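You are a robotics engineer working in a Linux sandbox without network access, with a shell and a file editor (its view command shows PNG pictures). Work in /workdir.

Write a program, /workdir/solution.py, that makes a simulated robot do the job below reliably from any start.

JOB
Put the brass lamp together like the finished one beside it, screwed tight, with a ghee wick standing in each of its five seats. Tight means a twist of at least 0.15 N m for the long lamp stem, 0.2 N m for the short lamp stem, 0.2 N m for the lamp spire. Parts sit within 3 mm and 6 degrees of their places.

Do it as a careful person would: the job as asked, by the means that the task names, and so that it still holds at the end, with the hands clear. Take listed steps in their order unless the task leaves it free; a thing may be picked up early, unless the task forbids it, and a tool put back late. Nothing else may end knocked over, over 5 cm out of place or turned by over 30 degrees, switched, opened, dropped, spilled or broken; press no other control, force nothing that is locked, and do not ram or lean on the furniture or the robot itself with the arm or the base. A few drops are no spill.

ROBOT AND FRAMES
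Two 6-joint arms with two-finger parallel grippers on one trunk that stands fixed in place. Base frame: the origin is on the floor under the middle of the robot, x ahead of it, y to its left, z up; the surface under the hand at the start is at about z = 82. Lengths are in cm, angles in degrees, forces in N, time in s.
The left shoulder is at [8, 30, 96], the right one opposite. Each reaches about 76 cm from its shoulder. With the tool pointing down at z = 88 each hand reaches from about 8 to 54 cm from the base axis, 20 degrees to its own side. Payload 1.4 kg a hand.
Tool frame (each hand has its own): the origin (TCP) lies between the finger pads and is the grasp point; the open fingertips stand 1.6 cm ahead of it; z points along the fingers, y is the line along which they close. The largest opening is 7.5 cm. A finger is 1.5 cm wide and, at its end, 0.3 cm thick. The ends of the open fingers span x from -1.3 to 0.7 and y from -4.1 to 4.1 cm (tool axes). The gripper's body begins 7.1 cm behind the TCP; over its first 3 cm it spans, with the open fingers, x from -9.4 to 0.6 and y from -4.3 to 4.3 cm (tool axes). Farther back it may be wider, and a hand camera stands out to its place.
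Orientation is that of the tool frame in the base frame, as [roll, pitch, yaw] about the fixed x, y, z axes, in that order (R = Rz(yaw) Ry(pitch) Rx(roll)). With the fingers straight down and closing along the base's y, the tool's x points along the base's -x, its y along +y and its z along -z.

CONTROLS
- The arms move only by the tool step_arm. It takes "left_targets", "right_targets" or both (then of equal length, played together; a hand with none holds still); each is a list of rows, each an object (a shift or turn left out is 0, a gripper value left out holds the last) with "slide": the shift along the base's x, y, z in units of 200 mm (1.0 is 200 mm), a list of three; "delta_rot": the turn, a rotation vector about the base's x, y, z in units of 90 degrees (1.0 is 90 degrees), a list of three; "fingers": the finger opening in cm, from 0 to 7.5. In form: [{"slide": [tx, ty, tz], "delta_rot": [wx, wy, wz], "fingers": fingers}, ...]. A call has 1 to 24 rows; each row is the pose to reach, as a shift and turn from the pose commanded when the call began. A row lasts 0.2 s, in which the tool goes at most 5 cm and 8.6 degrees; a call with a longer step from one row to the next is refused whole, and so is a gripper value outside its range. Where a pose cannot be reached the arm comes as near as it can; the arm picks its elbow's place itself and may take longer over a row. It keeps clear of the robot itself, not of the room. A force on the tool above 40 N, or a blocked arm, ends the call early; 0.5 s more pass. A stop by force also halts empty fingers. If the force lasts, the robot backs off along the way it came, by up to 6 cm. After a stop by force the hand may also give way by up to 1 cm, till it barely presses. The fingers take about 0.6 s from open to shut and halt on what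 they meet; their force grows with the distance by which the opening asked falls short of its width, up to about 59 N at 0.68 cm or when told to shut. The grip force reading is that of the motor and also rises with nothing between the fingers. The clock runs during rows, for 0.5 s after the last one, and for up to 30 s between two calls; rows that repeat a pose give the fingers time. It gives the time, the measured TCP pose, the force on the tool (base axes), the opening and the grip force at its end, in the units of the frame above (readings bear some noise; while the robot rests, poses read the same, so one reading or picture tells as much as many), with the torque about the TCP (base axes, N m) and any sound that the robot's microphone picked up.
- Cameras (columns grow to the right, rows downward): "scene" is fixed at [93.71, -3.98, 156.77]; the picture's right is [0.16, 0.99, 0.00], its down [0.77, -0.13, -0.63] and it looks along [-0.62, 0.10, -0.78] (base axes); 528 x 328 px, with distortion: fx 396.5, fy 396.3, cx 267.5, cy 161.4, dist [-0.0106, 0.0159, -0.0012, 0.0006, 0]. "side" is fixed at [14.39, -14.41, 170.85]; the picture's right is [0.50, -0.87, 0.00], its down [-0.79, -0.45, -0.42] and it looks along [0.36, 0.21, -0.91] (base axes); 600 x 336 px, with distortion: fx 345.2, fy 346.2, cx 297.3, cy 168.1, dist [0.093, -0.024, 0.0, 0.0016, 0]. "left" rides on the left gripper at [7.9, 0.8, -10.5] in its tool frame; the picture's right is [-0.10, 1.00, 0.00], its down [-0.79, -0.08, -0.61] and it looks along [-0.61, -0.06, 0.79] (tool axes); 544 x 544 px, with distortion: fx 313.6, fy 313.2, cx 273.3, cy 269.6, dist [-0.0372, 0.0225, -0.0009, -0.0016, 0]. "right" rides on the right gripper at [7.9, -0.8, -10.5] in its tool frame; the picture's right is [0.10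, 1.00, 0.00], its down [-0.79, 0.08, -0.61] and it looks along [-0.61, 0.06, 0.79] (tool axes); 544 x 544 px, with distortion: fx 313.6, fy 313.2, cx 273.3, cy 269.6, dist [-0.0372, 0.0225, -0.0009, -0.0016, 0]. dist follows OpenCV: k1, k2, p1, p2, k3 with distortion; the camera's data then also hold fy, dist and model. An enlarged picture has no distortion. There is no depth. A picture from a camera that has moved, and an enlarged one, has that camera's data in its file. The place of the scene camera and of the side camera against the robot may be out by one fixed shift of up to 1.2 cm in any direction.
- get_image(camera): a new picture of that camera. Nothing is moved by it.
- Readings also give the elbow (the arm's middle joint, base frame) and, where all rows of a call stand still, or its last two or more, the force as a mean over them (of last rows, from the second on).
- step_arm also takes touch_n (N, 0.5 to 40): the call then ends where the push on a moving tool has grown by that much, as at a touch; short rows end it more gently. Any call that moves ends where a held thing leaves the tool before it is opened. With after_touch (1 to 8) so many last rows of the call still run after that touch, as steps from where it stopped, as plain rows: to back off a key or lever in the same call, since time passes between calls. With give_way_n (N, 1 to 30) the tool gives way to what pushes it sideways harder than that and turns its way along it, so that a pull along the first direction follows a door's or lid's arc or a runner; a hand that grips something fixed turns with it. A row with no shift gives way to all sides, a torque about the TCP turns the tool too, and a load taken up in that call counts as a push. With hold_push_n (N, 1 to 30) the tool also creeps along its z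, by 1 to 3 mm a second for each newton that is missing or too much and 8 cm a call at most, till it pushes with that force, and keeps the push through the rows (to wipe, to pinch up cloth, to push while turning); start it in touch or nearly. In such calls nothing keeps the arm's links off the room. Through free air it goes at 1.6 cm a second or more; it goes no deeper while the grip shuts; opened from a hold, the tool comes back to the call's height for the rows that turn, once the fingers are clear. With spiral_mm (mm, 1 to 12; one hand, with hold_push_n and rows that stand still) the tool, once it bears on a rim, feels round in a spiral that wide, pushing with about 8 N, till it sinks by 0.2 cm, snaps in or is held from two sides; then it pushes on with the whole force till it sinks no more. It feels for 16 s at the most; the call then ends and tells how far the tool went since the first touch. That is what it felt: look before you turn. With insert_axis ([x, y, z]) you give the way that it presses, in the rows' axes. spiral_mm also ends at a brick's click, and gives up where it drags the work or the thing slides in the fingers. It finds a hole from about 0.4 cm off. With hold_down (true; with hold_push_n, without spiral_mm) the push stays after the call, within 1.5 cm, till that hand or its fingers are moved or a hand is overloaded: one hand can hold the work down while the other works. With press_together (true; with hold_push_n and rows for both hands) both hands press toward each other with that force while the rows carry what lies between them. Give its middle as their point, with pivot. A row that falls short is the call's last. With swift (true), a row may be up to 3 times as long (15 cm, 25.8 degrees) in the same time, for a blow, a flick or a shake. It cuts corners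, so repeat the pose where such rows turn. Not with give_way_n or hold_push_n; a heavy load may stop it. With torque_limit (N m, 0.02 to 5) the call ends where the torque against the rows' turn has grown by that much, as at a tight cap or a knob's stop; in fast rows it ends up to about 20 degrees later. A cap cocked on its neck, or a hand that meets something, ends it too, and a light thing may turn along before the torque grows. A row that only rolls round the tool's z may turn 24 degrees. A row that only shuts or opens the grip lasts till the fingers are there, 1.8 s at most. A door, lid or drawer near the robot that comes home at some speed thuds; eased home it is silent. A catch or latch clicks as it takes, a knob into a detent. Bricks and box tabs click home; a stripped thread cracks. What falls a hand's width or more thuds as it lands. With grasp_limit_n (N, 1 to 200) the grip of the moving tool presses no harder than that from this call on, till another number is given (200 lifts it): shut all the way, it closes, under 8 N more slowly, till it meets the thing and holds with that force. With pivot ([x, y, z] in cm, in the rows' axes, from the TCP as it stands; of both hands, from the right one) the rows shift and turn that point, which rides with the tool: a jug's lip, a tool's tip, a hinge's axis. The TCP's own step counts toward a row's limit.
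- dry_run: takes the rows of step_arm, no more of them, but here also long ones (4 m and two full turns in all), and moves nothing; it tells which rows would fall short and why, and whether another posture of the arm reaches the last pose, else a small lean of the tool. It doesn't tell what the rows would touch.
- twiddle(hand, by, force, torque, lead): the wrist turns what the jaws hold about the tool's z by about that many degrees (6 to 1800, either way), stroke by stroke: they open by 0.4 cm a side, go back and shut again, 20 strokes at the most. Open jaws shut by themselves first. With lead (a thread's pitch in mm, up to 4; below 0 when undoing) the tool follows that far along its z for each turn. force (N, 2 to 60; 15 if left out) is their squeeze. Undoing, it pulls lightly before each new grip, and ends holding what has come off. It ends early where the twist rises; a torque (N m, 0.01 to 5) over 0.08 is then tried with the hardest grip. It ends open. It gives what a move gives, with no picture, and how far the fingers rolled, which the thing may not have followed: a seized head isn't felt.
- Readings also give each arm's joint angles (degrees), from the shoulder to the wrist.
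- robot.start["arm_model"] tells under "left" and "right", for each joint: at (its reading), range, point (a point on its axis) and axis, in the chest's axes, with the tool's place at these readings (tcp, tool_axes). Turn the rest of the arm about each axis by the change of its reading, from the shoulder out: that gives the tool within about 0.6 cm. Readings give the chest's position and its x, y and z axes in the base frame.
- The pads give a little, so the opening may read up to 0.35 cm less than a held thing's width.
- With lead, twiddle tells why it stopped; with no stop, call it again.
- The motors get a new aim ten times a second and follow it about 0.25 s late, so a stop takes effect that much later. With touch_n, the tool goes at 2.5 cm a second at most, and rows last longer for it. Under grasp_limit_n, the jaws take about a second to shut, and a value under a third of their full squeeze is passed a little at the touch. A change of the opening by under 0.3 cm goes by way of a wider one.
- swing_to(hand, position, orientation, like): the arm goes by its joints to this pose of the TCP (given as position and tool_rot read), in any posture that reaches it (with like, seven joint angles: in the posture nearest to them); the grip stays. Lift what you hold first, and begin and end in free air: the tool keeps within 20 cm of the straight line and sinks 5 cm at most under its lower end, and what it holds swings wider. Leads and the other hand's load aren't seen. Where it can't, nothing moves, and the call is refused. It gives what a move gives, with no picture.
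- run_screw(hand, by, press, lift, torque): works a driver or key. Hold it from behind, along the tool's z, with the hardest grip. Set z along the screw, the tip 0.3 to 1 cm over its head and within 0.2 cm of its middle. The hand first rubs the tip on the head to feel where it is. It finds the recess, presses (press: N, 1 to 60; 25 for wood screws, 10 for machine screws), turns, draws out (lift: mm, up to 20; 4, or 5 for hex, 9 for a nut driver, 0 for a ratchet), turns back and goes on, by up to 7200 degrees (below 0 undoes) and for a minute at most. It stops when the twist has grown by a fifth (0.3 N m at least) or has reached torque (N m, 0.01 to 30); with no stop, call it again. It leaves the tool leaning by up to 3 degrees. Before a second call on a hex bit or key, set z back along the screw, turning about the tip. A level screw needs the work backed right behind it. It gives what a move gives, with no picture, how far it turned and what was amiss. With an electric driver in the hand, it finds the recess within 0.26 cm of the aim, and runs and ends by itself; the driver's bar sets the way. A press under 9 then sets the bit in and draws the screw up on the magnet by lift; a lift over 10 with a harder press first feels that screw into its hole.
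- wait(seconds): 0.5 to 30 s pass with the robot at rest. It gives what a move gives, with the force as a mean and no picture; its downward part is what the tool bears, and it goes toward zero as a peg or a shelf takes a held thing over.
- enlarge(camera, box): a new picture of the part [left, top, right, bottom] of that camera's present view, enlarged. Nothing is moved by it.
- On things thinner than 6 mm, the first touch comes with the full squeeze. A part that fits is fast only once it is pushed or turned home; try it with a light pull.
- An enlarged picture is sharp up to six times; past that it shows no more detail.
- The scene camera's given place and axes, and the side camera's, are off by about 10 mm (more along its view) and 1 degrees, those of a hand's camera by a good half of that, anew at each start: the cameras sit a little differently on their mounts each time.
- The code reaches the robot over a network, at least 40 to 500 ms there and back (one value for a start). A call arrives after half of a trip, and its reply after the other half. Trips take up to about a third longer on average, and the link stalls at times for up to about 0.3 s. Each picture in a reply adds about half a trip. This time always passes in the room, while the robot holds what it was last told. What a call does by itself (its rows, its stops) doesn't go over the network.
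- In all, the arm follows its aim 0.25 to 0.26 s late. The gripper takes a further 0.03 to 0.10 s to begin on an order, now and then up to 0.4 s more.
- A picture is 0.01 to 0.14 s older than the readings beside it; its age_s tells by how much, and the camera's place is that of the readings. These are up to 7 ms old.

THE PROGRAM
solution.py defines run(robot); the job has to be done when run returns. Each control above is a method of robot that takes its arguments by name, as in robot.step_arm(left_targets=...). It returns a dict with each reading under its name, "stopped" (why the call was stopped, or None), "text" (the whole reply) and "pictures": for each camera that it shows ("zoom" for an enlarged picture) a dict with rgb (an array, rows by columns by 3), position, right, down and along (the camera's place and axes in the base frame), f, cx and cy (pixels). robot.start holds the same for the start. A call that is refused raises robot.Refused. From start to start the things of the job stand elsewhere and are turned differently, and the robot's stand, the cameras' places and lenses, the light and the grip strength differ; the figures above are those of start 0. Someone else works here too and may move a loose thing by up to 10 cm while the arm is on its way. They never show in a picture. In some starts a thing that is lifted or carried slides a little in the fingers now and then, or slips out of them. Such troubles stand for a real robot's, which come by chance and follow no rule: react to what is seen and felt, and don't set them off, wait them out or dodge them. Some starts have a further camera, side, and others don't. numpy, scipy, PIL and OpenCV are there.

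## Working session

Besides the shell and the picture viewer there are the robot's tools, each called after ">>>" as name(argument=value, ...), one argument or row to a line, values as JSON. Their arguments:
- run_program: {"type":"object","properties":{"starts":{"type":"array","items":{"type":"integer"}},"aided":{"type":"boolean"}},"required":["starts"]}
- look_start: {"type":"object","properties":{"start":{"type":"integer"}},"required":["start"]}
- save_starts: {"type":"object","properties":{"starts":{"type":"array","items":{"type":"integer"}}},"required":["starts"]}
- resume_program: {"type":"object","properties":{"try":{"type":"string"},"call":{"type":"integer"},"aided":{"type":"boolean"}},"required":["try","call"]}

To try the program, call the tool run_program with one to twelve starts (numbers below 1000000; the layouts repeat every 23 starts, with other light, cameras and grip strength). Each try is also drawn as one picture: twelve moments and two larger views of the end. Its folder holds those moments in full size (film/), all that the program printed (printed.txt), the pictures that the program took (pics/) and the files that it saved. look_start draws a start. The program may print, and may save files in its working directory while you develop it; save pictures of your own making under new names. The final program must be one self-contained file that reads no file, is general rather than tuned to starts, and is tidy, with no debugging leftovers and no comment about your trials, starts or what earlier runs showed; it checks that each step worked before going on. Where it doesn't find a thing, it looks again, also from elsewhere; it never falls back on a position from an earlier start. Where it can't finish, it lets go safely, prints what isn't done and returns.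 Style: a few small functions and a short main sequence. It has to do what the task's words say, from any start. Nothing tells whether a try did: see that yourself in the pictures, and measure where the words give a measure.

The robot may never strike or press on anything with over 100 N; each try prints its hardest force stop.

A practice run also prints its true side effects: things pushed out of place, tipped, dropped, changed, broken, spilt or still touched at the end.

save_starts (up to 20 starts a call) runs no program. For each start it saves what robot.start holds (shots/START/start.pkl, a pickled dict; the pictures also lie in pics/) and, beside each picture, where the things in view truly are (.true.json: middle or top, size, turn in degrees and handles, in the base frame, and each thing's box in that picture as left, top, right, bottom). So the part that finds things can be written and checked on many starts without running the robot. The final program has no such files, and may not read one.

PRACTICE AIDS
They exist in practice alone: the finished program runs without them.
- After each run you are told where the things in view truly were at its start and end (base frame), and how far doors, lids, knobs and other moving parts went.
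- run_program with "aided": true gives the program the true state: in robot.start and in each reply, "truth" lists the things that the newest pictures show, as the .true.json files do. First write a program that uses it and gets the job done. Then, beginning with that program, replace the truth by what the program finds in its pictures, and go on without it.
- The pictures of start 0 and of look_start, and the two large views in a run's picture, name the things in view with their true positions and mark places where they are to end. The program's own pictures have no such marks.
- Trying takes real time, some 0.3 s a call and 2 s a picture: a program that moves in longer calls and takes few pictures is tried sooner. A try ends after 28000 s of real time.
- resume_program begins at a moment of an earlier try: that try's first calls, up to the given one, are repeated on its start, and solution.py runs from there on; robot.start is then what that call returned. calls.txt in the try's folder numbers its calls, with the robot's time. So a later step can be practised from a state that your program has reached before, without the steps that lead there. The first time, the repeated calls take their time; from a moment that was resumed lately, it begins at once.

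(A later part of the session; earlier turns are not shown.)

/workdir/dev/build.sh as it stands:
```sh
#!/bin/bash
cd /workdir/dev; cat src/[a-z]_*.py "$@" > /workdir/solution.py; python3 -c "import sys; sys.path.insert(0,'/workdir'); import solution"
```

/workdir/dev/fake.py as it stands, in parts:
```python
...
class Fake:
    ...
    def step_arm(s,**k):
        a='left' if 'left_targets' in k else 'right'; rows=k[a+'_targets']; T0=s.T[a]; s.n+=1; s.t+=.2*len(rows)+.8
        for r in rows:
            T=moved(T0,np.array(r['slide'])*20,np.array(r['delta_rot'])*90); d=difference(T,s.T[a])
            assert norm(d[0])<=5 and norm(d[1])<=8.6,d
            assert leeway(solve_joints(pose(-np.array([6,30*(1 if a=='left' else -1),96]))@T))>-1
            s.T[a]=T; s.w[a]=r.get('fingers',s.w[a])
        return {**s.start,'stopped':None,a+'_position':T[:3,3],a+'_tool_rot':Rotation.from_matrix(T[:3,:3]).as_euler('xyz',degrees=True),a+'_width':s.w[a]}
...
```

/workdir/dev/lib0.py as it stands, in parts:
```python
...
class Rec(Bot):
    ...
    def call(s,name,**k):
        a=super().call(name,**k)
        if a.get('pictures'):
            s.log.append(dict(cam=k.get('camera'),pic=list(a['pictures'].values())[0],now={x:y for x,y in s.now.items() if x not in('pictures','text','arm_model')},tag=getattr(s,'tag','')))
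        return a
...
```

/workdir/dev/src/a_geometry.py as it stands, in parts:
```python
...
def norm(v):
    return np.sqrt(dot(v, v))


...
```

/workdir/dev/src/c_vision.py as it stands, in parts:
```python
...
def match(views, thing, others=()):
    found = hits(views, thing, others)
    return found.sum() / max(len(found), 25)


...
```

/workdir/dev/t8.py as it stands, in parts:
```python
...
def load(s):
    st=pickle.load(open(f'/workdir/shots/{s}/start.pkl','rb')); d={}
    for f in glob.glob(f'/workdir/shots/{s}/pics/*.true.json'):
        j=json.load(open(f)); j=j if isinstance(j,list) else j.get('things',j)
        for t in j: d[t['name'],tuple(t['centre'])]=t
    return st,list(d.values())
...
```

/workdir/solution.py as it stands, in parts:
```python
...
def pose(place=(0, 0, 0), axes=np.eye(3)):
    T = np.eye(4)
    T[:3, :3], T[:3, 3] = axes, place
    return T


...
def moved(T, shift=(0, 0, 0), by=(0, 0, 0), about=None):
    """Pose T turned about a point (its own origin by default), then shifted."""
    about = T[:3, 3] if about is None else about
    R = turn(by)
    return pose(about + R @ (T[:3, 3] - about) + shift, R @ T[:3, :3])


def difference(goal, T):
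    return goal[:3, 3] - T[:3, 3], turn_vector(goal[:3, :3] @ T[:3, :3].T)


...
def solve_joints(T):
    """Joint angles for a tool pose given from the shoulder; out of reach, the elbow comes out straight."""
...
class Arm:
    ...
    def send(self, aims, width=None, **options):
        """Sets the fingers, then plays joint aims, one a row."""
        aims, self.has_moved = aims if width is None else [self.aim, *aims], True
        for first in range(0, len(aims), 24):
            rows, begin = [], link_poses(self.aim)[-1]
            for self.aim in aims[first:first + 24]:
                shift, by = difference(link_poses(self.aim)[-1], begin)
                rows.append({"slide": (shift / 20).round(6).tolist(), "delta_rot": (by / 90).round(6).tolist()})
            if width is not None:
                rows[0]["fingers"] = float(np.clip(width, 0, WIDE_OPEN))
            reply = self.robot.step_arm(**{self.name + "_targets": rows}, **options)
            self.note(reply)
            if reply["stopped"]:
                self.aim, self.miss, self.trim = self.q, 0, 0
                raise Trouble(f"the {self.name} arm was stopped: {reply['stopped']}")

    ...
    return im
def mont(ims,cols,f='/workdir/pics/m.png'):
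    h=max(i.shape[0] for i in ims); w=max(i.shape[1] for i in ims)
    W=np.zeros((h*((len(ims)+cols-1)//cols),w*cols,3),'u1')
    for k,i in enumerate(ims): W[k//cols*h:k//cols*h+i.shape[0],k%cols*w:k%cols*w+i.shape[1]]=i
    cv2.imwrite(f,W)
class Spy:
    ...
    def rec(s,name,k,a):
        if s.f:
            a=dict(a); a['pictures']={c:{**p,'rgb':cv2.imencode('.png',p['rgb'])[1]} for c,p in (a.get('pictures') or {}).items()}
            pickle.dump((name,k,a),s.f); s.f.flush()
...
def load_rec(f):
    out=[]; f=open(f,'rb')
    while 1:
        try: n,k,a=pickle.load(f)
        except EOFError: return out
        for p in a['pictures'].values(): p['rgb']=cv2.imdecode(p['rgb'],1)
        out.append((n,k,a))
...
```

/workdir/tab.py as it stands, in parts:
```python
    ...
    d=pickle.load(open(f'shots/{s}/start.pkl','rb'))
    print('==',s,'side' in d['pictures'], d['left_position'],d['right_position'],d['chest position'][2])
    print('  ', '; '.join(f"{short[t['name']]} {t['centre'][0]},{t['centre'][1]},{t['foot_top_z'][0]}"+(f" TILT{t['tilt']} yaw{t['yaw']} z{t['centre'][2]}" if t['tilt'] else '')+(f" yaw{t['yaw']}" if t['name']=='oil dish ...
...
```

```bash
cd /workdir/dev; python3 - <<'E'
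import sys; sys.path.insert(0,'/workdir')
from solution import *
log=load_rec('/workdir/runs/021_start92/rec.pkl')
print(log[0][2]['arm_model']['left'])
for i in range(490,518):
    n,k,r=log[i]
    if n=='step_arm':
        ax=Rotation.from_euler("xyz", r["left_tool_rot"], degrees=True).as_matrix()
        print(i,r['left_joint angles'],solve_joints(pose(np.subtract(r['left_position'],(6,30,96)),ax)),r['left_elbow'],r['time'])
print(log[515][2]['text'])
E
```

```text
{'at': [-0.29, 26.71, 0.0, 93.61, 59.37, 90.4, -0.42], 'range': [[-148.0, 173.0], [-88.0, 118.0], [0.0, 0.0], [2.0, 175.0], [-88.0, 88.0], [2.0, 178.0], [-118.0, 118.0]], 'point': [[6.0, 30.0, -4.09], [8.0, 30.01, 0.0], [8.0, 30.01, 0.0], [19.86, 30.07, 23.58], [44.04, 30.19, 16.4], [48.03, 30.21, 9.02], [44.1, 30.22, 5.47]], 'axis': [[0.0, 0.0, -1.0], [-0.0051, 1.0, 0.0], [0.0, 0.0, 0.0], [-0.0051, 1.0, 0.0], [-0.0051, 1.0, 0.0], [1.0, 0.0051, 0.0055], [-0.0055, -0.007, 1.0]], 'slides': [False, False, False, False, False, False, False], 'tcp': [39.78, 30.32, -7.65], 'tool_axes': [[-1.0, 0.0022, -0.0055], [0.0021, 1.0, 0.007], [0.0055, 0.007, -1.0]]}
490 [9.4, 19.5, 0.0, 71.4, 45.7, 91.1, 0.2] [-9.38 19.45 71.58 45.57  0.99 -0.2 ] [16.62, 28.07, 121.1] 893.6
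491 [9.3, 22.8, 0.0, 40.7, 73.4, 91.0, 0.2] [-9.3  22.8  40.66 73.44  1.01 -0.22] [18.01, 28.02, 120.19] 895.7
492 [9.0, 17.9, 0.0, 46.1, 70.7, 89.9, 0.2] [-9.03 17.9  46.05 70.74 -0.16 -0.23] [15.81, 28.52, 121.23] 897.9
494 [9.0, 15.6, 0.0, 65.0, 53.9, 90.2, 0.3] [-9.   15.66 64.97 53.87  0.18 -0.28] [14.97, 28.47, 121.41] 900.9
496 [9.0, 17.3, 0.0, 72.4, 45.3, 89.7, 0.3] [-9.03 17.29 72.49 45.22 -0.27 -0.23] [15.69, 28.32, 121.17] 903.7
498 [9.0, 17.4, 0.0, 75.0, 42.5, 90.4, 0.4] [-8.95 17.38 75.1  42.53  0.32 -0.32] [15.69, 28.85, 121.26] 905.8
499 [9.0, 17.4, 0.0, 75.5, 41.8, 90.2, 0.4] [-9.02 17.35 75.56 41.69  0.17 -0.37] [15.84, 28.48, 121.12] 906.7
500 [17.9, 39.6, 0.0, 38.5, 79.4, 127.0, 63.5] [-17.9   39.74  38.16  79.6   36.95 -63.49] [23.66, 24.08, 116.32] 909.2
502 [17.6, 39.2, 0.0, 33.7, 78.7, 126.6, 63.1] [-17.62  39.04  33.97  78.59  36.62 -63.07] [23.6, 24.41, 116.65] 913.1
503 [17.6, 40.1, 0.0, 35.2, 79.2, 126.7, 62.7] [-17.57  40.19  35.03  79.29  36.72 -62.74] [24.1, 24.08, 116.14] 914.0
504 [17.6, 40.2, 0.0, 36.0, 79.5, 126.7, 62.7] [-17.63  40.04  36.25  79.35  36.71 -62.71] [24.25, 23.95, 116.09] 915.0
505 [17.7, 39.8, 0.0, 35.5, 79.5, 126.7, 62.7] [-17.68  39.79  35.4   79.58  36.69 -62.77] [23.76, 24.26, 116.26] 916.0
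506 [17.6, 39.4, 0.0, 36.1, 79.8, 126.9, 62.6] [-17.53  39.43  36.09  79.85  36.83 -62.59] [23.85, 24.57, 116.45] 917.7
507 [-0.5, 42.2, 0.0, 31.8, 76.3, 46.9, -58.1] [  0.51  42.13  32.    76.14 -43.11  58.  ] [25.66, 30.17, 115.38] 923.1
508 [-1.9, 42.6, 0.0, 33.4, 75.8, 47.9, -59.2] [  1.9   42.48  33.64  75.64 -42.01  59.05] [25.59, 30.41, 115.35] 924.2
509 [-1.1, 40.5, 0.0, 36.4, 74.4, 47.6, -59.0] [  1.14  40.46  36.5   74.35 -42.43  58.95] [25.22, 30.32, 115.99] 925.4
510 [17.5, 47.0, 0.0, 28.5, 76.2, 130.6, 61.8] [-17.48  46.97  28.53  76.17  40.57 -61.74] [26.2, 23.59, 114.21] 929.9
512 [17.0, 49.4, 0.0, 27.8, 75.7, 131.5, 61.0] [-16.99  49.53  27.45  75.95  41.46 -61.06] [26.77, 23.47, 113.17] 934.3
513 [17.2, 49.1, 0.0, 28.3, 75.4, 131.5, 61.0] [-17.23  48.99  28.4   75.23  41.46 -60.93] [27.11, 23.7, 113.12] 935.4
514 [22.7, 48.4, 0.0, 28.6, 77.9, 134.5, 67.6] [-22.63  48.7   27.93  78.35  44.45 -67.61] [26.38, 21.53, 113.36] 938.5
515 [23.1, 47.5, 0.0, 29.0, 76.8, 134.6, 67.5] [-23.1   47.76  28.48  77.16  44.61 -67.56] [25.37, 21.41, 113.94] 940.3
516 [18.1, 22.1, 0.0, 87.6, 35.4, 134.1, 62.4] [-18.11  22.11  87.61  35.41  44.17 -62.36] [16.98, 26.33, 120.73] 941.9
517 [18.0, 49.8, 0.0, 28.9, 79.0, 140.2, 76.7] [-18.02  49.95  28.58  79.28  50.25 -76.8 ] [27.1, 22.99, 112.77] 943.4
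time: 940.3
left_position: [57.56, 17.56, 104.89]
left_tool_rot: [-164.7, 48.7, -117.5]
left_contact_force: [0.1, 0.9, -0.4]
left_moment: [-0.02, -0.07, -0.01]
left_width: 7.51
left_grasp_force: 0.0
left_joint angles: [23.1, 47.5, 0.0, 29.0, 76.8, 134.6, 67.5]
left_elbow: [25.37, 21.41, 113.94]
left hand out of reach, approached as far as the arm can: row 1 (row 1: the arm can't take that pose from this posture; short by 0.0 cm and 7.0 degrees)
right_position: [26.0, -26.23, 103.95]
right_tool_rot: [172.6, 54.1, -128.8]
right_contact_force: [0.1, -0.4, 0.2]
right_moment: [-0.01, 0.0, 0.03]
right_width: 7.51
right_grasp_force: 0.1
right_joint angles: [-21.8, -27.1, 0.0, 119.5, 76.8, 36.3, -71.4]
right_elbow: [-3.44, -26.42, 119.36]
left joints allow a turn about the tool's z of: [0.0, -50.0]
chest position: [-0.01, 0.01, 96.02]
chest axes: [[1.0, 0.0, 0.0], [0.0, 1.0, 0.0], [0.0, 0.0, 1.0]]
```

```bash
cd /workdir/dev; cat > t20.py <<'E'
import sys,pickle,glob,re,collections
C=collections.Counter()
for d in sorted(glob.glob('/workdir/runs/'+sys.argv[1]+'*/rec.pkl')):
    f=open(d,'rb'); i=0
    while 1:
        try: n,k,r=pickle.load(f)
        except Exception: break
        for l in r.get('text','').split('\n'):
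            if not re.match(r'(left|right)_|time|chest|(left|right) joints allow',l) and n=='step_arm':
                C[re.sub(r'[0-9.]+','#',l)]+=1
                if 'reach' in l: print(d.split('/')[-2],i,len(k.get('left_targets') or k.get('right_targets')),r['left_joint angles' if 'left_targets' in k else 'right_joint angles'],l[56:])
        i+=1
for l,c in C.most_common(): print(c,l)
E
python3 t20.py '0[12][01789]_'
```

```text
018_start59 840 7 [-29.3, 5.5, 0.0, 153.3, -90.1, 38.7, 11.0] : row 4 (row 4: joint 4 at its end (1 is at the shoulder); short by 0.3 cm and 3.0 degrees)
018_start59 841 3 [-29.3, 5.2, 0.0, 153.6, -90.1, 38.8, 10.5] : row 3 (row 3: joint 4 at its end (1 is at the shoulder); short by 0.4 cm and 4.0 degrees)
018_start59 842 3 [-29.3, 4.3, 0.0, 154.3, -90.0, 38.6, 9.8] : row 3 (row 3: joint 4 at its end (1 is at the shoulder); short by 0.7 cm and 3.0 degrees)
018_start59 843 3 [-29.4, 3.6, 0.0, 155.0, -89.9, 38.2, 9.1] : row 3 (row 3: joint 4 at its end (1 is at the shoulder); short by 0.7 cm and 3.0 degrees)
018_start59 844 3 [-29.5, 3.2, 0.0, 155.5, -89.9, 37.7, 8.9] : row 3 (row 3: joint 4 at its end (1 is at the shoulder); short by 0.8 cm and 2.0 degrees)
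018_start59 845 3 [-29.5, 2.9, 0.0, 156.0, -89.9, 38.1, 8.8] : row 3 (row 3: joint 4 at its end (1 is at the shoulder); short by 0.8 cm and 2.0 degrees)
018_start59 846 3 [-29.4, 2.0, 0.0, 156.8, -89.9, 38.0, 7.2] : row 3 (row 3: joint 4 at its end (1 is at the shoulder); short by 0.6 cm and 2.0 degrees)
018_start59 847 3 [-29.6, 1.0, 0.0, 157.5, -89.9, 37.5, 6.3] : row 3 (row 3: joint 4 at its end (1 is at the shoulder); short by 0.8 cm and 2.0 degrees)
018_start59 848 3 [-29.5, 0.8, 0.0, 157.9, -89.9, 38.1, 6.3] : row 3 (row 3: joint 4 at its end (1 is at the shoulder); short by 0.8 cm and 2.0 degrees)
018_start59 849 3 [-29.4, 0.1, 0.0, 158.6, -89.9, 37.9, 4.7] : row 3 (row 3: joint 4 at its end (1 is at the shoulder); short by 0.7 cm and 1.0 degrees)
018_start59 850 4 [-29.3, 0.9, 0.0, 160.7, -89.8, 35.8, 5.6] : row 4 (row 4: joint 4 at its end (1 is at the shoulder); short by 0.8 cm and 1.0 degrees)
018_start59 851 4 [-29.0, 0.2, 0.0, 161.6, -89.8, 35.3, 4.9] : row 4 (row 4: joint 4 at its end (1 is at the shoulder); short by 0.7 cm and 1.0 degrees)
018_start59 855 12 [-30.4, -3.3, 0.0, 167.1, -89.3, 32.2, 9.4] : row 4 (row 4: joint 4 at its end (1 is at the shoulder); short by 1.4 cm and 2.0 degrees)
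020_start91 592 9 [12.0, 25.6, 0.0, 29.4, 85.0, 87.0, -0.6] : row 1 (row 1: the arm can't take that pose from this posture; short by 0.0 cm and 3.0 degrees)
020_start91 593 8 [12.0, 27.7, 0.0, 24.7, 84.5, 87.2, -0.5] : row 1 (row 1: joint 4 at its end (1 is at the shoulder); short by 2.2 cm and 7.0 degrees)
021_start92 515 24 [23.1, 47.5, 0.0, 29.0, 76.8, 134.6, 67.5] : row 1 (row 1: the arm can't take that pose from this posture; short by 0.0 cm and 7.0 degrees)
021_start92 517 18 [18.0, 49.8, 0.0, 28.9, 79.0, 140.2, 76.7] : row 4 (row 4: joint 4 at its end (1 is at the shoulder); short by 1.2 cm and 7.0 degrees)
021_start92 527 24 [16.6, 52.7, 0.0, 28.7, 74.9, 142.7, 76.4] : row 2 (row 2: joint 4 at its end (1 is at the shoulder); short by 3.1 cm and 4.0 degrees)
021_start92 528 20 [16.6, 53.2, 0.0, 27.7, 75.2, 142.7, 76.3] : row 1 (row 1: joint 4 at its end (1 is at the shoulder); short by 1.1 cm and 8.0 degrees)
021_start92 535 10 [71.6, 2.8, 0.0, 135.8, 24.2, 126.1, 12.2] : row 4 (row 4: the arm would meet the robot's body; short by 1.9 cm and 5.0 degrees)
021_start92 537 14 [71.6, 2.8, 0.0, 135.8, 24.2, 126.3, 12.2] : row 2 (row 2: the arm would meet the robot's body; short by 3.1 cm and 7.0 degrees)
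021_start92 539 19 [71.7, 2.9, 0.0, 135.9, 24.2, 126.3, 12.2] : row 2 (row 2: the arm would meet the robot's body; short by 4.0 cm and 7.0 degrees)
021_start92 540 11 [71.7, 2.8, 0.0, 136.0, 24.2, 126.3, 12.1] : row 1 (row 1: the arm would meet the robot's body; short by 3.0 cm and 8.0 degrees)
469 stops so far: #
17 left hand out of reach, approached as far as the arm can: row # (row #: joint # at its end (# is at the shoulder); short by # cm and # degrees)
7 stopped in row # (left hand): the held thing left the tool; the commanded pose is now the measured one
4 stopped in row # (right hand): the held thing left the tool; the commanded pose is now the measured one
4 heard: thud
4 left hand out of reach, approached as far as the arm can: row # (row #: the arm would meet the robot's body; short by # cm and # degrees)
3 stopped in row # (left hand): the arm was blocked; the commanded pose is now the measured one
2 left hand out of reach, approached as far as the arm can: row # (row #: the arm can't take that pose from this posture; short by # cm and # degrees)
2 heard: thud, thud
```

```bash
cd /workdir/dev; cat > t21.py <<'E'
# commanded (integrated) against measured joints
import sys; sys.path.insert(0,'/workdir')
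from solution import *
def rd(r,h='left'): return pose(np.subtract(r[h+'_position'],(6,30,96)),Rotation.from_euler("xyz", r[h+"_tool_rot"], degrees=True).as_matrix())
f=open(f'/workdir/runs/{sys.argv[1]}/rec.pkl','rb'); a,b=map(int,sys.argv[2:4])
for i in range(b+1):
    n,k,r=pickle.load(f)
    if i==0: C=rd(r)
    if 'left_targets' in k:
        Cs=[moved(C,np.array(w['slide'])*20,np.array(w['delta_rot'])*90) for w in k['left_targets']]; C=Cs[-1]
        if i>=a:
            if str(i) in sys.argv[4:]:
                for c in Cs: print('      ',c[:3,3],solve_joints(c))
            print(i,len(Cs),'aim',solve_joints(C),'aim-q',solve_joints(C)-solve_joints(rd(r)),*difference(C,rd(r)))
    if r.get('stopped'): C=rd(r)
E
python3 t21.py 021_start92 494 514 507
```

```text
494 4 aim [-9.03 14.79 65.87 53.06  0.64 -0.73] aim-q [-0.04 -0.86  0.9  -0.81  0.46 -0.46] [-0.1   0.09  0.28] [-0.13 -0.77  0.61]
496 4 aim [-9.   17.63 73.68 44.18 -0.45 -0.28] aim-q [ 0.04  0.34  1.19 -1.04 -0.18 -0.04] [ 0.13 -0.05 -0.82] [-0.08  0.5  -0.06]
498 1 aim [-9.03 17.29 75.93 41.41  0.6  -0.78] aim-q [-0.08 -0.09  0.84 -1.12  0.28 -0.46] [ 0.15 -0.04 -0.22] [-0.19 -0.35  0.45]
499 1 aim [-8.99 17.33 75.82 41.2  -0.32 -0.71] aim-q [ 0.03 -0.02  0.26 -0.49 -0.49 -0.34] [ 0.07 -0.16 -0.04] [-0.62 -0.15 -0.08]
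500 9 aim [-17.99  40.29  37.72  80.23  37.32 -63.81] aim-q [-0.1   0.55 -0.44  0.63  0.37 -0.31] [-0.05  0.02 -0.25] [0.4  0.45 0.27]
502 2 aim [-17.47  38.83  35.52  79.53  36.35 -62.56] aim-q [ 0.15 -0.2   1.55  0.95 -0.27  0.51] [-0.62  0.27 -0.84] [ 0.73  2.49 -0.34]
503 1 aim [-17.59  40.12  36.93  80.26  37.03 -62.44] aim-q [-0.02 -0.07  1.89  0.97  0.32  0.3 ] [-0.7   0.3  -1.03] [ 1.27  2.72 -0.11]
504 1 aim [-17.55  38.82  36.93  80.39  36.68 -62.63] aim-q [ 0.08 -1.22  0.68  1.04 -0.03  0.08] [-0.69  0.29  0.5 ] [0.17 0.52 0.01]
505 1 aim [-17.6   38.68  36.04  80.48  36.67 -62.62] aim-q [ 0.07 -1.1   0.64  0.91 -0.01  0.15] [-0.63  0.27  0.44] [ 0.2   0.5  -0.04]
506 4 aim [-17.6   38.68  36.04  80.48  36.67 -62.62] aim-q [-0.07 -0.74 -0.05  0.63 -0.16 -0.03] [-0.37  0.01  0.53] [-0.2  -0.12 -0.12]
       [47.73 -8.16  8.98] [-17.5   40.1   37.4   81.63  35.83 -62.42]
       [47.72 -8.21  9.27] [-17.14  36.32  43.58  76.11  34.02 -57.75]
       [47.62 -8.21  9.51] [-16.78  32.53  49.76  70.59  32.22 -53.08]
       [47.48 -8.16  9.52] [-16.    27.86  57.78  62.89  28.55 -44.45]
       [47.36 -8.11  9.52] [-15.05  24.35  63.67  56.91  24.28 -36.34]
       [47.25 -8.07  9.52] [-13.95  21.69  68.03  52.34  19.5  -28.7 ]
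       [47.16 -8.02  9.52] [-12.71  19.74  71.18  49.01  14.32 -21.45]
       [47.09 -7.98  9.51] [-11.38  18.44  73.27  46.78   8.85 -14.49]
       [47.03 -7.93  9.51] [-9.98 17.73 74.4  45.59  3.2  -7.7 ]
       [46.99 -7.89  9.52] [-8.55 17.61 74.6  45.39 -2.55 -0.98]
       [47.19 -7.88  8.59] [-7.13 20.02 72.5  47.47 -8.27  5.78]
       [47.2  -7.83  8.6 ] [ -5.77  21.07  70.84  49.26 -13.86  12.69]
       [47.22 -7.77  8.61] [ -4.49  22.75  68.15  52.14 -19.19  19.87]
       [47.26 -7.71  8.62] [ -3.32  25.11  64.32  56.21 -24.16  27.43]
       [47.32 -7.65  8.63] [ -2.3   28.27  59.1   61.62 -28.66  35.44]
       [47.4  -7.58  8.62] [ -1.45  32.43  52.04  68.62 -32.58  43.99]
       [47.5  -7.51  8.59] [ -0.76  38.15  42.02  77.77 -35.81  53.1 ]
       [47.6  -7.46  7.3 ] [ -0.5   43.4   35.3   83.78 -37.03  57.92]
       [47.54 -7.43  5.96] [ -0.25  48.65  28.57  89.78 -38.25  62.74]
       [47.54 -7.43  5.96] [ -0.25  48.65  28.57  89.78 -38.25  62.74]
       [47.54 -7.43  5.96] [ -0.25  48.65  28.57  89.78 -38.25  62.74]
       [47.54 -7.43  5.96] [ -0.25  48.65  28.57  89.78 -38.25  62.74]
507 22 aim [ -0.25  48.65  28.57  89.78 -38.25  62.74] aim-q [-0.76  6.52 -3.43 13.64  4.85  4.74] [-3.1   0.76 -5.75] [ 5.81 13.64 -2.34]
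508 2 aim [  0.51  42.13  32.    76.14 -43.11  58.  ] aim-q [-1.39 -0.35 -1.64  0.5  -1.1  -1.05] [-0.33 -1.55  1.24] [-1.32 -0.81 -1.24]
509 1 aim [  0.51  42.13  32.    76.14 -43.11  58.  ] aim-q [-0.62  1.67 -4.5   1.79 -0.68 -0.95] [ 0.16 -0.75  0.83] [-0.92 -0.41 -0.35]
510 19 aim [-17.62  53.26  27.4   88.4   37.22 -62.88] aim-q [-0.13  6.3  -1.13 12.23 -3.36 -1.14] [-3.76  0.09 -6.41] [ 1.72 16.95 -0.43]
512 3 aim [-17.48  46.97  28.53  76.17  40.57 -61.74] aim-q [-0.49 -2.57  1.08  0.21 -0.88 -0.68] [-0.64 -0.54  1.55] [-1.48 -1.34 -0.45]
513 1 aim [-17.48  46.97  28.53  76.17  40.57 -61.74] aim-q [-0.26 -2.03  0.13  0.93 -0.89 -0.81] [-0.63 -0.32  1.48] [-1.47 -1.11 -0.13]
514 12 aim [-23.09  46.37  27.4   88.4   43.8  -68.49] aim-q [-0.45 -2.34 -0.53 10.05 -0.65 -0.88] [-3.75  0.95  1.  ] [ 1.78  6.38 -0.1 ]
```

```bash
cd /workdir/dev; ls ../runs/021_start94/pics | sed -n '1,400p' | tail -45 | tr '\n' ' '; python3 - <<'E'
import sys; sys.path.insert(0,'/workdir')
from solution import *
log=load_rec('/workdir/runs/021_start94/rec.pkl')
ims=[]
for i in range(286,319):
    n,k,r=log[i]
    t=[t for t in r.get('truth') or [] if t['name']=='short lamp stem']
    if n!='step_arm' and t: print(i,n,k,t[0]); ims+=[p['rgb'][...,::-1] for p in r['pictures'].values()]
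mont([cv2.resize(i,None,fx=500/i.shape[1],fy=500/i.shape[1]) for i in ims],4)
E
```

```text
344_right.png 346_right.json 346_right.png 349_right.json 349_right.png 351_right.json 351_right.png 353_right.json 353_right.png 356_zoom.json 356_zoom.png 358_zoom.json 358_zoom.png 359_zoom.json 359_zoom.png 360_zoom.json 360_zoom.png 361_zoom.json 361_zoom.png 362_zoom.json 362_zoom.png 363_zoom.json 363_zoom.png 364_zoom.json 364_zoom.png 365_zoom.json 365_zoom.png 367_left.json 367_left.png 369_left.json 369_left.png 371_left.json 371_left.png 373_left.json 373_left.png 377_right.json 377_right.png 379_right.json 379_right.png 382_right.json 382_right.png 384_right.json 384_right.png 386_right.json 386_right.png 286 enlarge {'camera': 'scene', 'box': [0, 0, 185, 115]} {'name': 'short lamp stem', 'centre': [33.9, -3.1, 83.8], 'size': [3.6, 3.6, 8.6], 'yaw': -87.0, 'tilt': 102, 'foot_top_z': [80.7, 86.9]}
287 enlarge {'camera': 'scene', 'box': [0, 107, 185, 221]} {'name': 'short lamp stem', 'centre': [33.9, -3.1, 83.8], 'size': [3.6, 3.6, 8.6], 'yaw': -87.0, 'tilt': 102, 'foot_top_z': [80.7, 86.9]}
288 enlarge {'camera': 'scene', 'box': [0, 213, 185, 328]} {'name': 'short lamp stem', 'centre': [33.9, -3.1, 83.8], 'size': [3.6, 3.6, 8.6], 'yaw': -87.0, 'tilt': 102, 'foot_top_z': [80.7, 86.9]}
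289 enlarge {'camera': 'scene', 'box': [172, 0, 356, 115]} {'name': 'short lamp stem', 'centre': [33.9, -3.1, 83.8], 'size': [3.6, 3.6, 8.6], 'yaw': -87.0, 'tilt': 102, 'foot_top_z': [80.7, 86.9]}
290 enlarge {'camera': 'scene', 'box': [172, 107, 356, 221]} {'name': 'short lamp stem', 'centre': [33.9, -3.1, 83.8], 'size': [3.6, 3.6, 8.6], 'yaw': -87.0, 'tilt': 102, 'foot_top_z': [80.7, 86.9]}
291 enlarge {'camera': 'scene', 'box': [172, 213, 356, 328]} {'name': 'short lamp stem', 'centre': [33.9, -3.1, 83.8], 'size': [3.6, 3.6, 8.6], 'yaw': -87.0, 'tilt': 102, 'foot_top_z': [80.7, 86.9]}
292 enlarge {'camera': 'scene', 'box': [343, 0, 528, 115]} {'name': 'short lamp stem', 'centre': [33.9, -3.1, 83.8], 'size': [3.6, 3.6, 8.6], 'yaw': -87.0, 'tilt': 102, 'foot_top_z': [80.7, 86.9]}
293 enlarge {'camera': 'scene', 'box': [343, 107, 528, 221]} {'name': 'short lamp stem', 'centre': [33.9, -3.1, 83.8], 'size': [3.6, 3.6, 8.6], 'yaw': -87.0, 'tilt': 102, 'foot_top_z': [80.7, 86.9]}
294 enlarge {'camera': 'scene', 'box': [343, 213, 528, 328]} {'name': 'short lamp stem', 'centre': [33.9, -3.1, 83.8], 'size': [3.6, 3.6, 8.6], 'yaw': -87.0, 'tilt': 102, 'foot_top_z': [80.7, 86.9]}
296 get_image {'camera': 'left'} {'name': 'short lamp stem', 'centre': [33.9, -3.1, 83.8], 'size': [3.6, 3.6, 8.6], 'yaw': -87.0, 'tilt': 102, 'foot_top_z': [80.7, 86.9]}
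298 get_image {'camera': 'left'} {'name': 'short lamp stem', 'centre': [33.9, -3.1, 83.8], 'size': [3.6, 3.6, 8.6], 'yaw': -87.0, 'tilt': 102, 'foot_top_z': [80.7, 86.9]}
300 get_image {'camera': 'left'} {'name': 'short lamp stem', 'centre': [33.9, -3.1, 83.8], 'size': [3.6, 3.6, 8.6], 'yaw': -87.0, 'tilt': 102, 'foot_top_z': [80.7, 86.9]}
302 get_image {'camera': 'left'} {'name': 'short lamp stem', 'centre': [33.9, -3.1, 83.8], 'size': [3.6, 3.6, 8.6], 'yaw': -87.0, 'tilt': 102, 'foot_top_z': [80.7, 86.9]}
304 get_image {'camera': 'left'} {'name': 'short lamp stem', 'centre': [33.9, -3.1, 83.8], 'size': [3.6, 3.6, 8.6], 'yaw': -87.0, 'tilt': 102, 'foot_top_z': [80.7, 86.9]}
308 get_image {'camera': 'right'} {'name': 'short lamp stem', 'centre': [33.9, -3.1, 83.8], 'size': [3.6, 3.6, 8.6], 'yaw': -87.0, 'tilt': 102, 'foot_top_z': [80.7, 86.9]}
310 get_image {'camera': 'right'} {'name': 'short lamp stem', 'centre': [33.9, -3.1, 83.8], 'size': [3.6, 3.6, 8.6], 'yaw': -87.0, 'tilt': 102, 'foot_top_z': [80.7, 86.9]}
312 get_image {'camera': 'right'} {'name': 'short lamp stem', 'centre': [33.9, -3.1, 83.8], 'size': [3.6, 3.6, 8.6], 'yaw': -87.0, 'tilt': 102, 'foot_top_z': [80.7, 86.9]}
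314 get_image {'camera': 'right'} {'name': 'short lamp stem', 'centre': [33.9, -3.1, 83.8], 'size': [3.6, 3.6, 8.6], 'yaw': -87.0, 'tilt': 102, 'foot_top_z': [80.7, 86.9]}
316 get_image {'camera': 'right'} {'name': 'short lamp stem', 'centre': [33.9, -3.1, 83.8], 'size': [3.6, 3.6, 8.6], 'yaw': -87.0, 'tilt': 102, 'foot_top_z': [80.7, 86.9]}
```

View /workdir/pics/m.png

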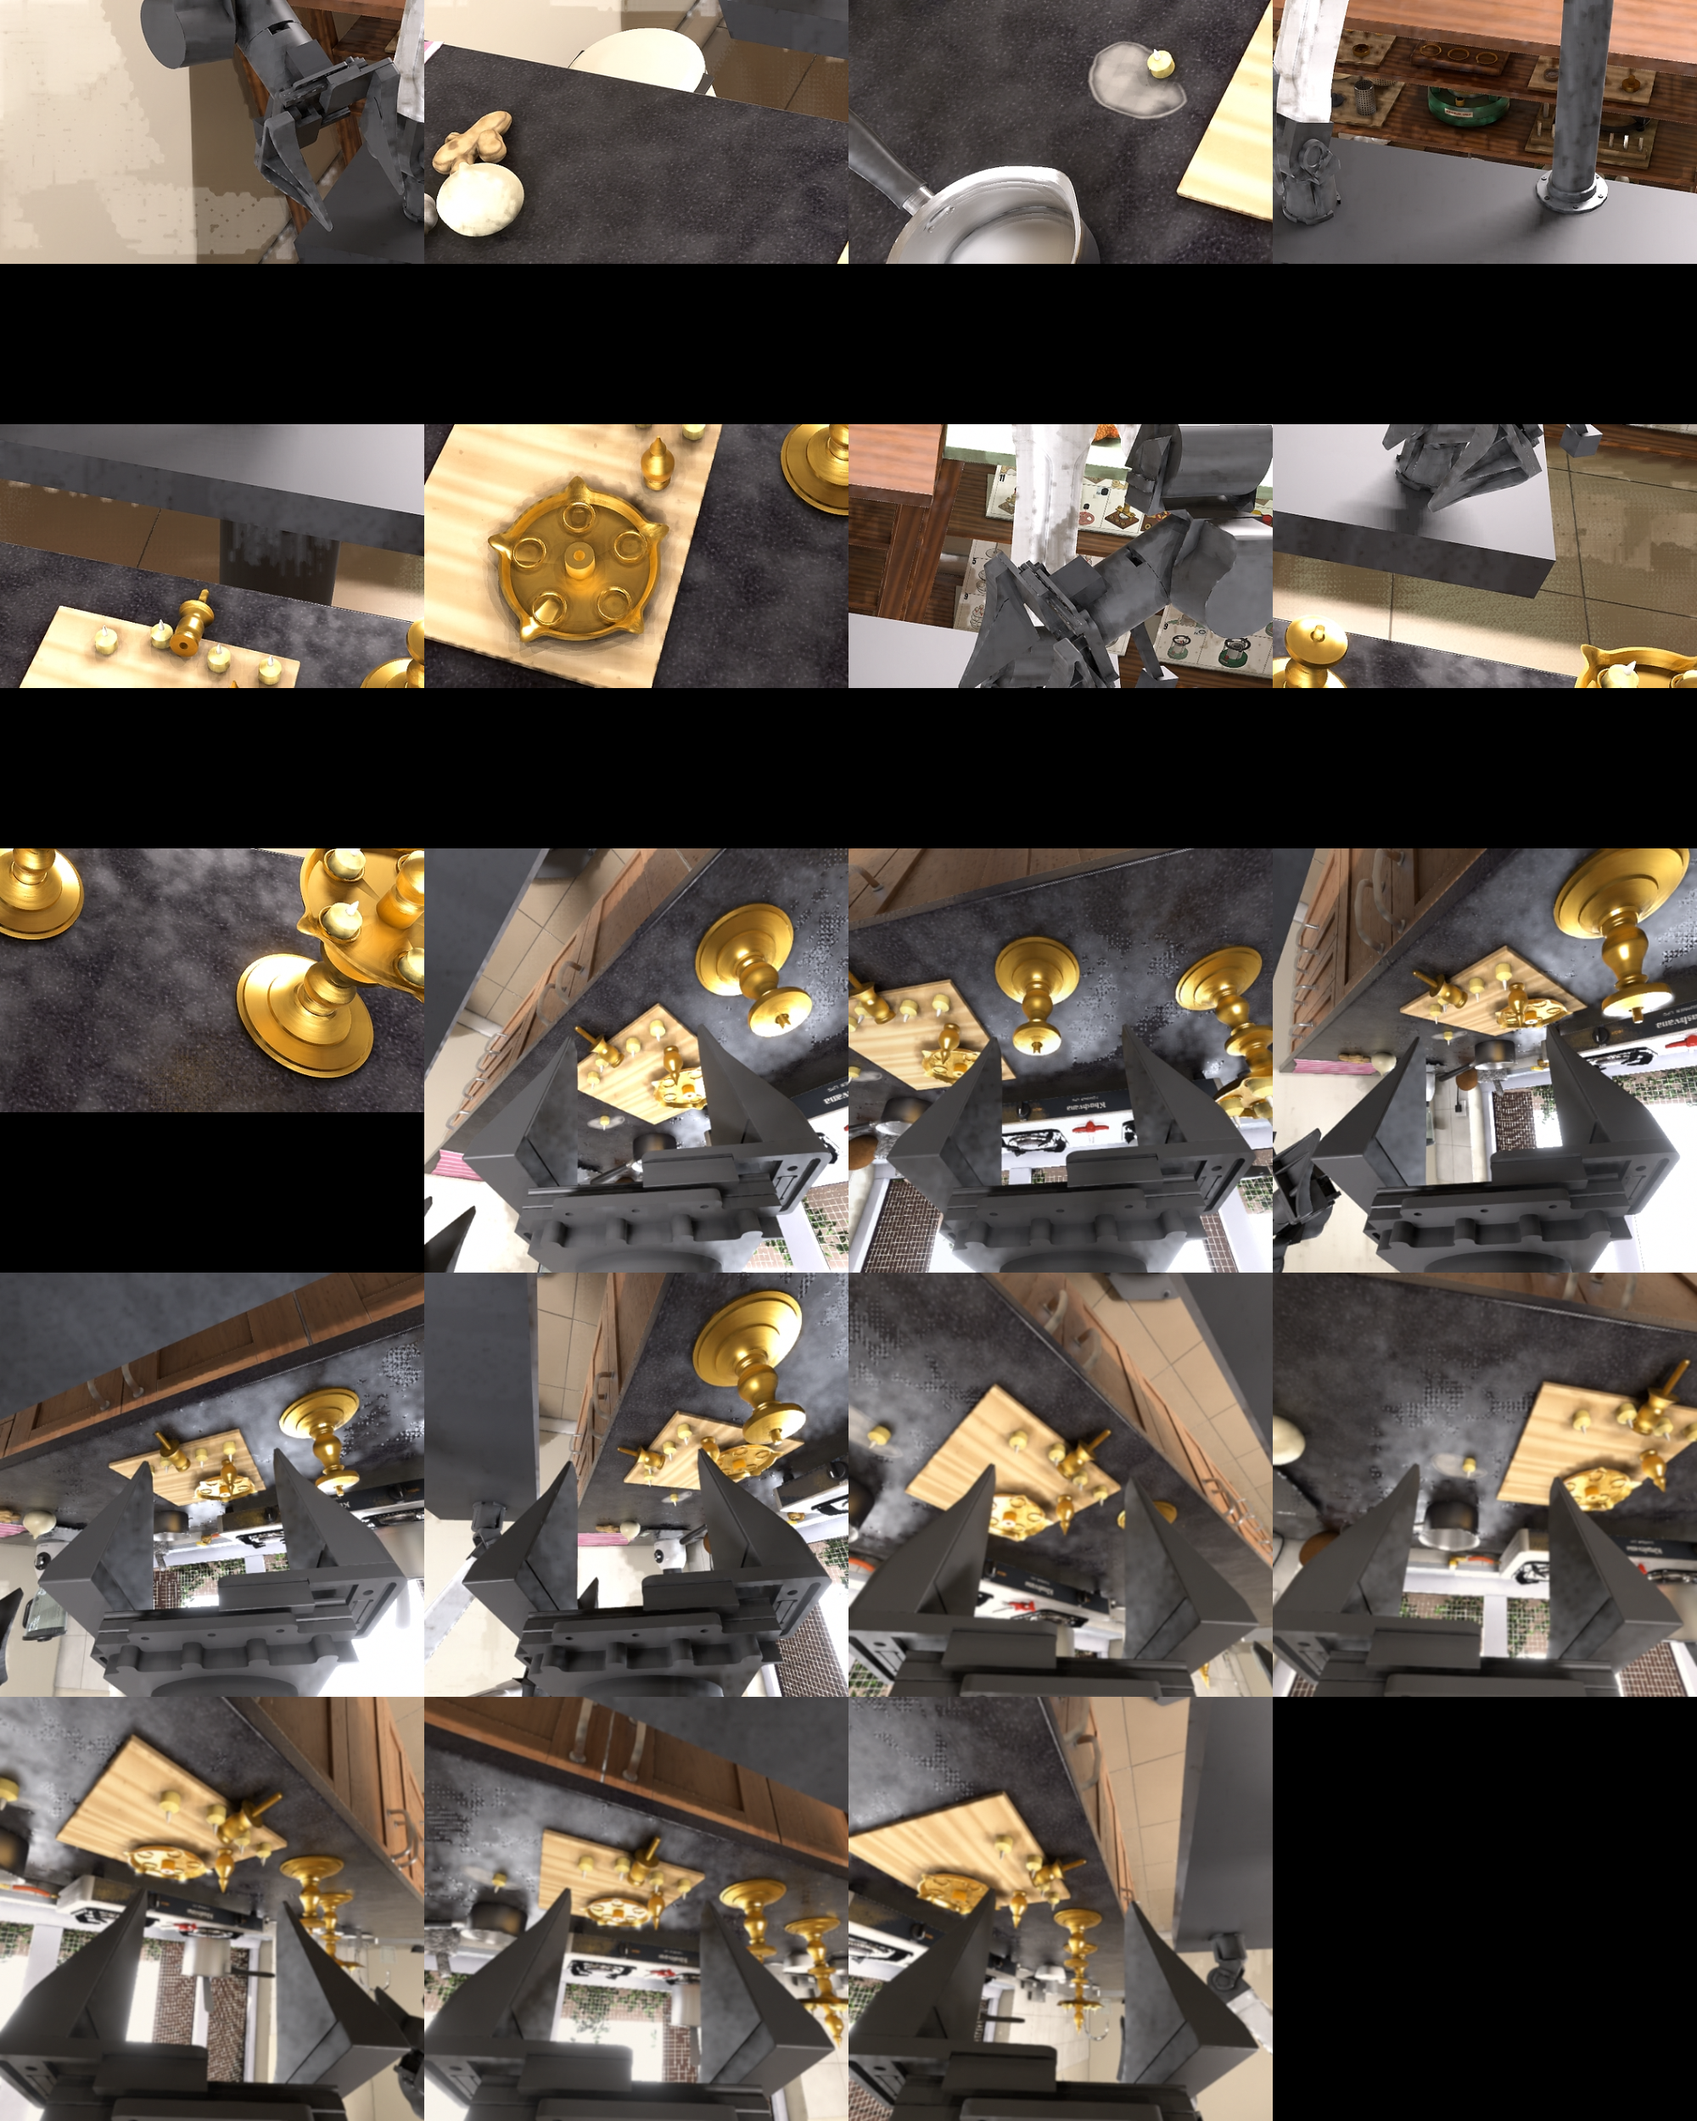

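```bash
cd /workdir/dev; cat > exp8.py <<'E'

def run(robot):
    def go(slides,rot=(0,0,0)):
        n=int(max(norm(np.array(slides,float))/3,norm(np.array(rot,float))/6))+1
        r=robot.step_arm(right_targets=[{'slide':[x*(i+1)/n/20 for x in slides],'delta_rot':[x*(i+1)/n/90 for x in rot]} for i in range(n)])
        print(n,slides,rot,r['right_position'],r['right_tool_rot'],r['right_joint angles'],[l[56:] for l in r['text'].split('\n') if 'reach' in l])
    go((0,0,20)); go((0,0,0),(0,-45,0)); go((39,0,0)); go((0,0,0)); go((-12,0,0)); go((-1,0,0))
    go((0,0,0),(0,90,0)); go((0,0,0)); go((0,0,0),(0,-20,0))
    for i in range(14): go((2,0,0))
    go((-20,0,0))
E
./build.sh exp8.py
```

```text
(no output)
```

>>> run_program(
  starts=[0],
  aided=true,
)

```text
start 0: the program ran to its end; ended at 27 s after 24 calls; force stops 0; side effects: none; picture: runs/022_start0/film.png
truly, at the start (base frame, cm): lamp foot middle [54.4, 23.5, 84.2], turned 71.0 degrees; lamp collar middle [52.5, -14.0, 83.6], turned -90.0 degrees; oil dish middle [55.9, -2.2, 84.2], turned -70.0 degrees; ghee wick middle [39.0, 11.6, 83.6], turned -46.0 degrees; ghee wick middle [39.7, 1.7, 84.5], turned -69.0 degrees; ghee wick middle [42.4, -3.1, 84.5], turned 118.0 degrees; ghee wick middle [42.6, -11.3, 84.5], turned 125.0 degrees; ghee wick middle [39.0, -18.2, 84.5], turned -35.0 degrees; long lamp stem middle [60.1, -17.9, 87.7], turned 178.0 degrees; short lamp stem middle [39.0, 21.5, 86.3], turned 31.0 degrees; lamp spire middle [34.6, 1.9, 85.5], turned -158.0 degrees; finished brass lamp middle [53.3, 43.1, 95.1], turned -101.0 degrees; onion middle [53.0, -53.0, 85.9], turned -90.0 degrees; lamp board middle [51.5, -6.0, 82.4], turned -90.0 degrees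; ginger root middle [46.0, -59.0, 83.4], turned -10.0 degrees; garlic bulb middle [56.0, -60.0, 84.6], turned -50.0 degrees
truly, at the end (base frame, cm): lamp foot middle [54.4, 23.5, 84.2], turned 71.0 degrees; lamp collar middle [52.5, -14.0, 83.6], turned -90.0 degrees; oil dish middle [55.9, -2.2, 84.2], turned -70.0 degrees; ghee wick middle [39.0, 11.6, 83.6], turned -46.0 degrees; ghee wick middle [39.7, 1.7, 84.5], turned -69.0 degrees; ghee wick middle [42.4, -3.1, 84.5], turned 118.0 degrees; ghee wick middle [42.6, -11.3, 84.5], turned 125.0 degrees; ghee wick middle [39.0, -18.2, 84.5], turned -35.0 degrees; long lamp stem middle [60.1, -17.9, 87.7], turned 178.0 degrees; short lamp stem middle [39.0, 21.5, 86.3], turned 31.0 degrees; lamp spire middle [34.6, 1.9, 85.5], turned -158.0 degrees; finished brass lamp middle [53.3, 43.1, 95.1], turned -101.0 degrees; onion middle [53.0, -53.0, 85.9], turned -90.0 degrees; lamp board middle [51.5, -6.0, 82.4], turned -90.0 degrees; ginger root middle [46.0, -59.0, 83.4], turned -10.0 degrees; garlic bulb middle [56.0, -60.0, 84.6], turned -50.0 degrees
truly, parts that move: left burner knob turns from 0 (shut) to 180 (open) degrees: 0 at the start, 0 to 0 on the way, 0 at the end
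3.7, 43.7, 90.6, -0.4] []
1 (2, 0, 0) (0, 0, 0) [57.3, -30.12, 101.09] [-179.1, 38.1, -179.4] [0.1, 29.5, 0.0, 65.7, 46.7, 90.6, -0.4] []
1 (2, 0, 0) (0, 0, 0) [59.18, -30.28, 101.13] [-179.1, 38.1, -179.5] [-0.1, 34.9, 0.0, 57.2, 49.8, 90.5, -0.4] []
1 (2, 0, 0) (0, 0, 0) [61.15, -30.24, 101.24] [-179.1, 38.1, -179.5] [0.0, 41.8, 0.0, 45.4, 54.7, 90.6, -0.4] []
1 (2, 0, 0) (0, 0, 0) [63.1, -30.05, 100.47] [-179.1, 36.9, -179.4] [0.2, 54.1, 0.0, 24.2, 64.8, 90.6, -0.4] []
1 (2, 0, 0) (0, 0, 0) [63.2, -30.1, 100.55] [-179.1, 36.8, -179.4] [0.1, 57.2, 0.0, 17.9, 68.1, 90.6, -0.4] ["n: row 1 (row 1: the arm can't take that pose from this posture; short by 1.7 cm and 0.0 degrees)"]
1 (2, 0, 0) (0, 0, 0) [63.77, -30.13, 102.46] [-179.1, 40.2, -179.4] [0.1, 56.5, 0.0, 16.1, 67.2, 90.6, -0.4] ["n: row 1 (row 1: the arm can't take that pose from this posture; short by 2.0 cm and 0.0 degrees)"]
1 (2, 0, 0) (0, 0, 0) [63.76, -30.13, 102.44] [-179.1, 40.2, -179.4] [0.1, 56.5, 0.0, 16.2, 67.2, 90.6, -0.4] ["n: row 1 (row 1: the arm can't take that pose from this posture; short by 2.0 cm and 0.0 degrees)"]
1 (2, 0, 0) (0, 0, 0) [63.75, -30.13, 101.18] [-179.1, 38.7, -179.4] [0.1, 57.1, 0.0, 17.4, 66.8, 90.6, -0.4] ["n: row 1 (row 1: the arm can't take that pose from this posture; short by 2.0 cm and 0.0 degrees)"]
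1 (2, 0, 0) (0, 0, 0) [63.84, -30.13, 101.15] [-179.1, 38.8, -179.4] [0.1, 57.4, 0.0, 16.9, 66.9, 90.5, -0.4] ["n: row 1 (row 1: the arm can't take that pose from this posture; short by 2.0 cm and 0.0 degrees)"]
1 (2, 0, 0) (0, 0, 0) [63.82, -30.13, 101.15] [-179.1, 38.7, -179.4] [0.1, 57.4, 0.0, 16.9, 67.0, 90.5, -0.4] ["n: row 1 (row 1: the arm can't take that pose from this posture; short by 2.0 cm and 0.0 degrees)"]
1 (2, 0, 0) (0, 0, 0) [63.79, -30.12, 100.97] [-179.1, 38.5, -179.4] [0.1, 57.5, 0.0, 16.9, 67.0, 90.5, -0.4] ["n: row 1 (row 1: the arm can't take that pose from this posture; short by 2.0 cm and 0.0 degrees)"]
1 (2, 0, 0) (0, 0, 0) [63.87, -30.14, 101.34] [-179.1, 39.1, -179.4] [0.1, 57.6, 0.0, 16.2, 67.1, 90.5, -0.4] ["n: row 1 (row 1: the arm can't take that pose from this posture; short by 1.9 cm and 0.0 degrees)"]
1 (2, 0, 0) (0, 0, 0) [64.01, -30.15, 101.05] [-179.2, 39.0, -179.5] [0.0, 58.7, 0.0, 14.6, 67.7, 90.5, -0.4] ["n: row 1 (row 1: the arm can't take that pose from this posture; short by 1.8 cm and 0.0 degrees)"]
7 (-20, 0, 0) (0, 0, 0) [44.34, -30.23, 100.26] [-179.2, 37.6, -179.6] [-0.1, -0.1, 0.0, 104.8, 37.7, 90.5, -0.4] []
```

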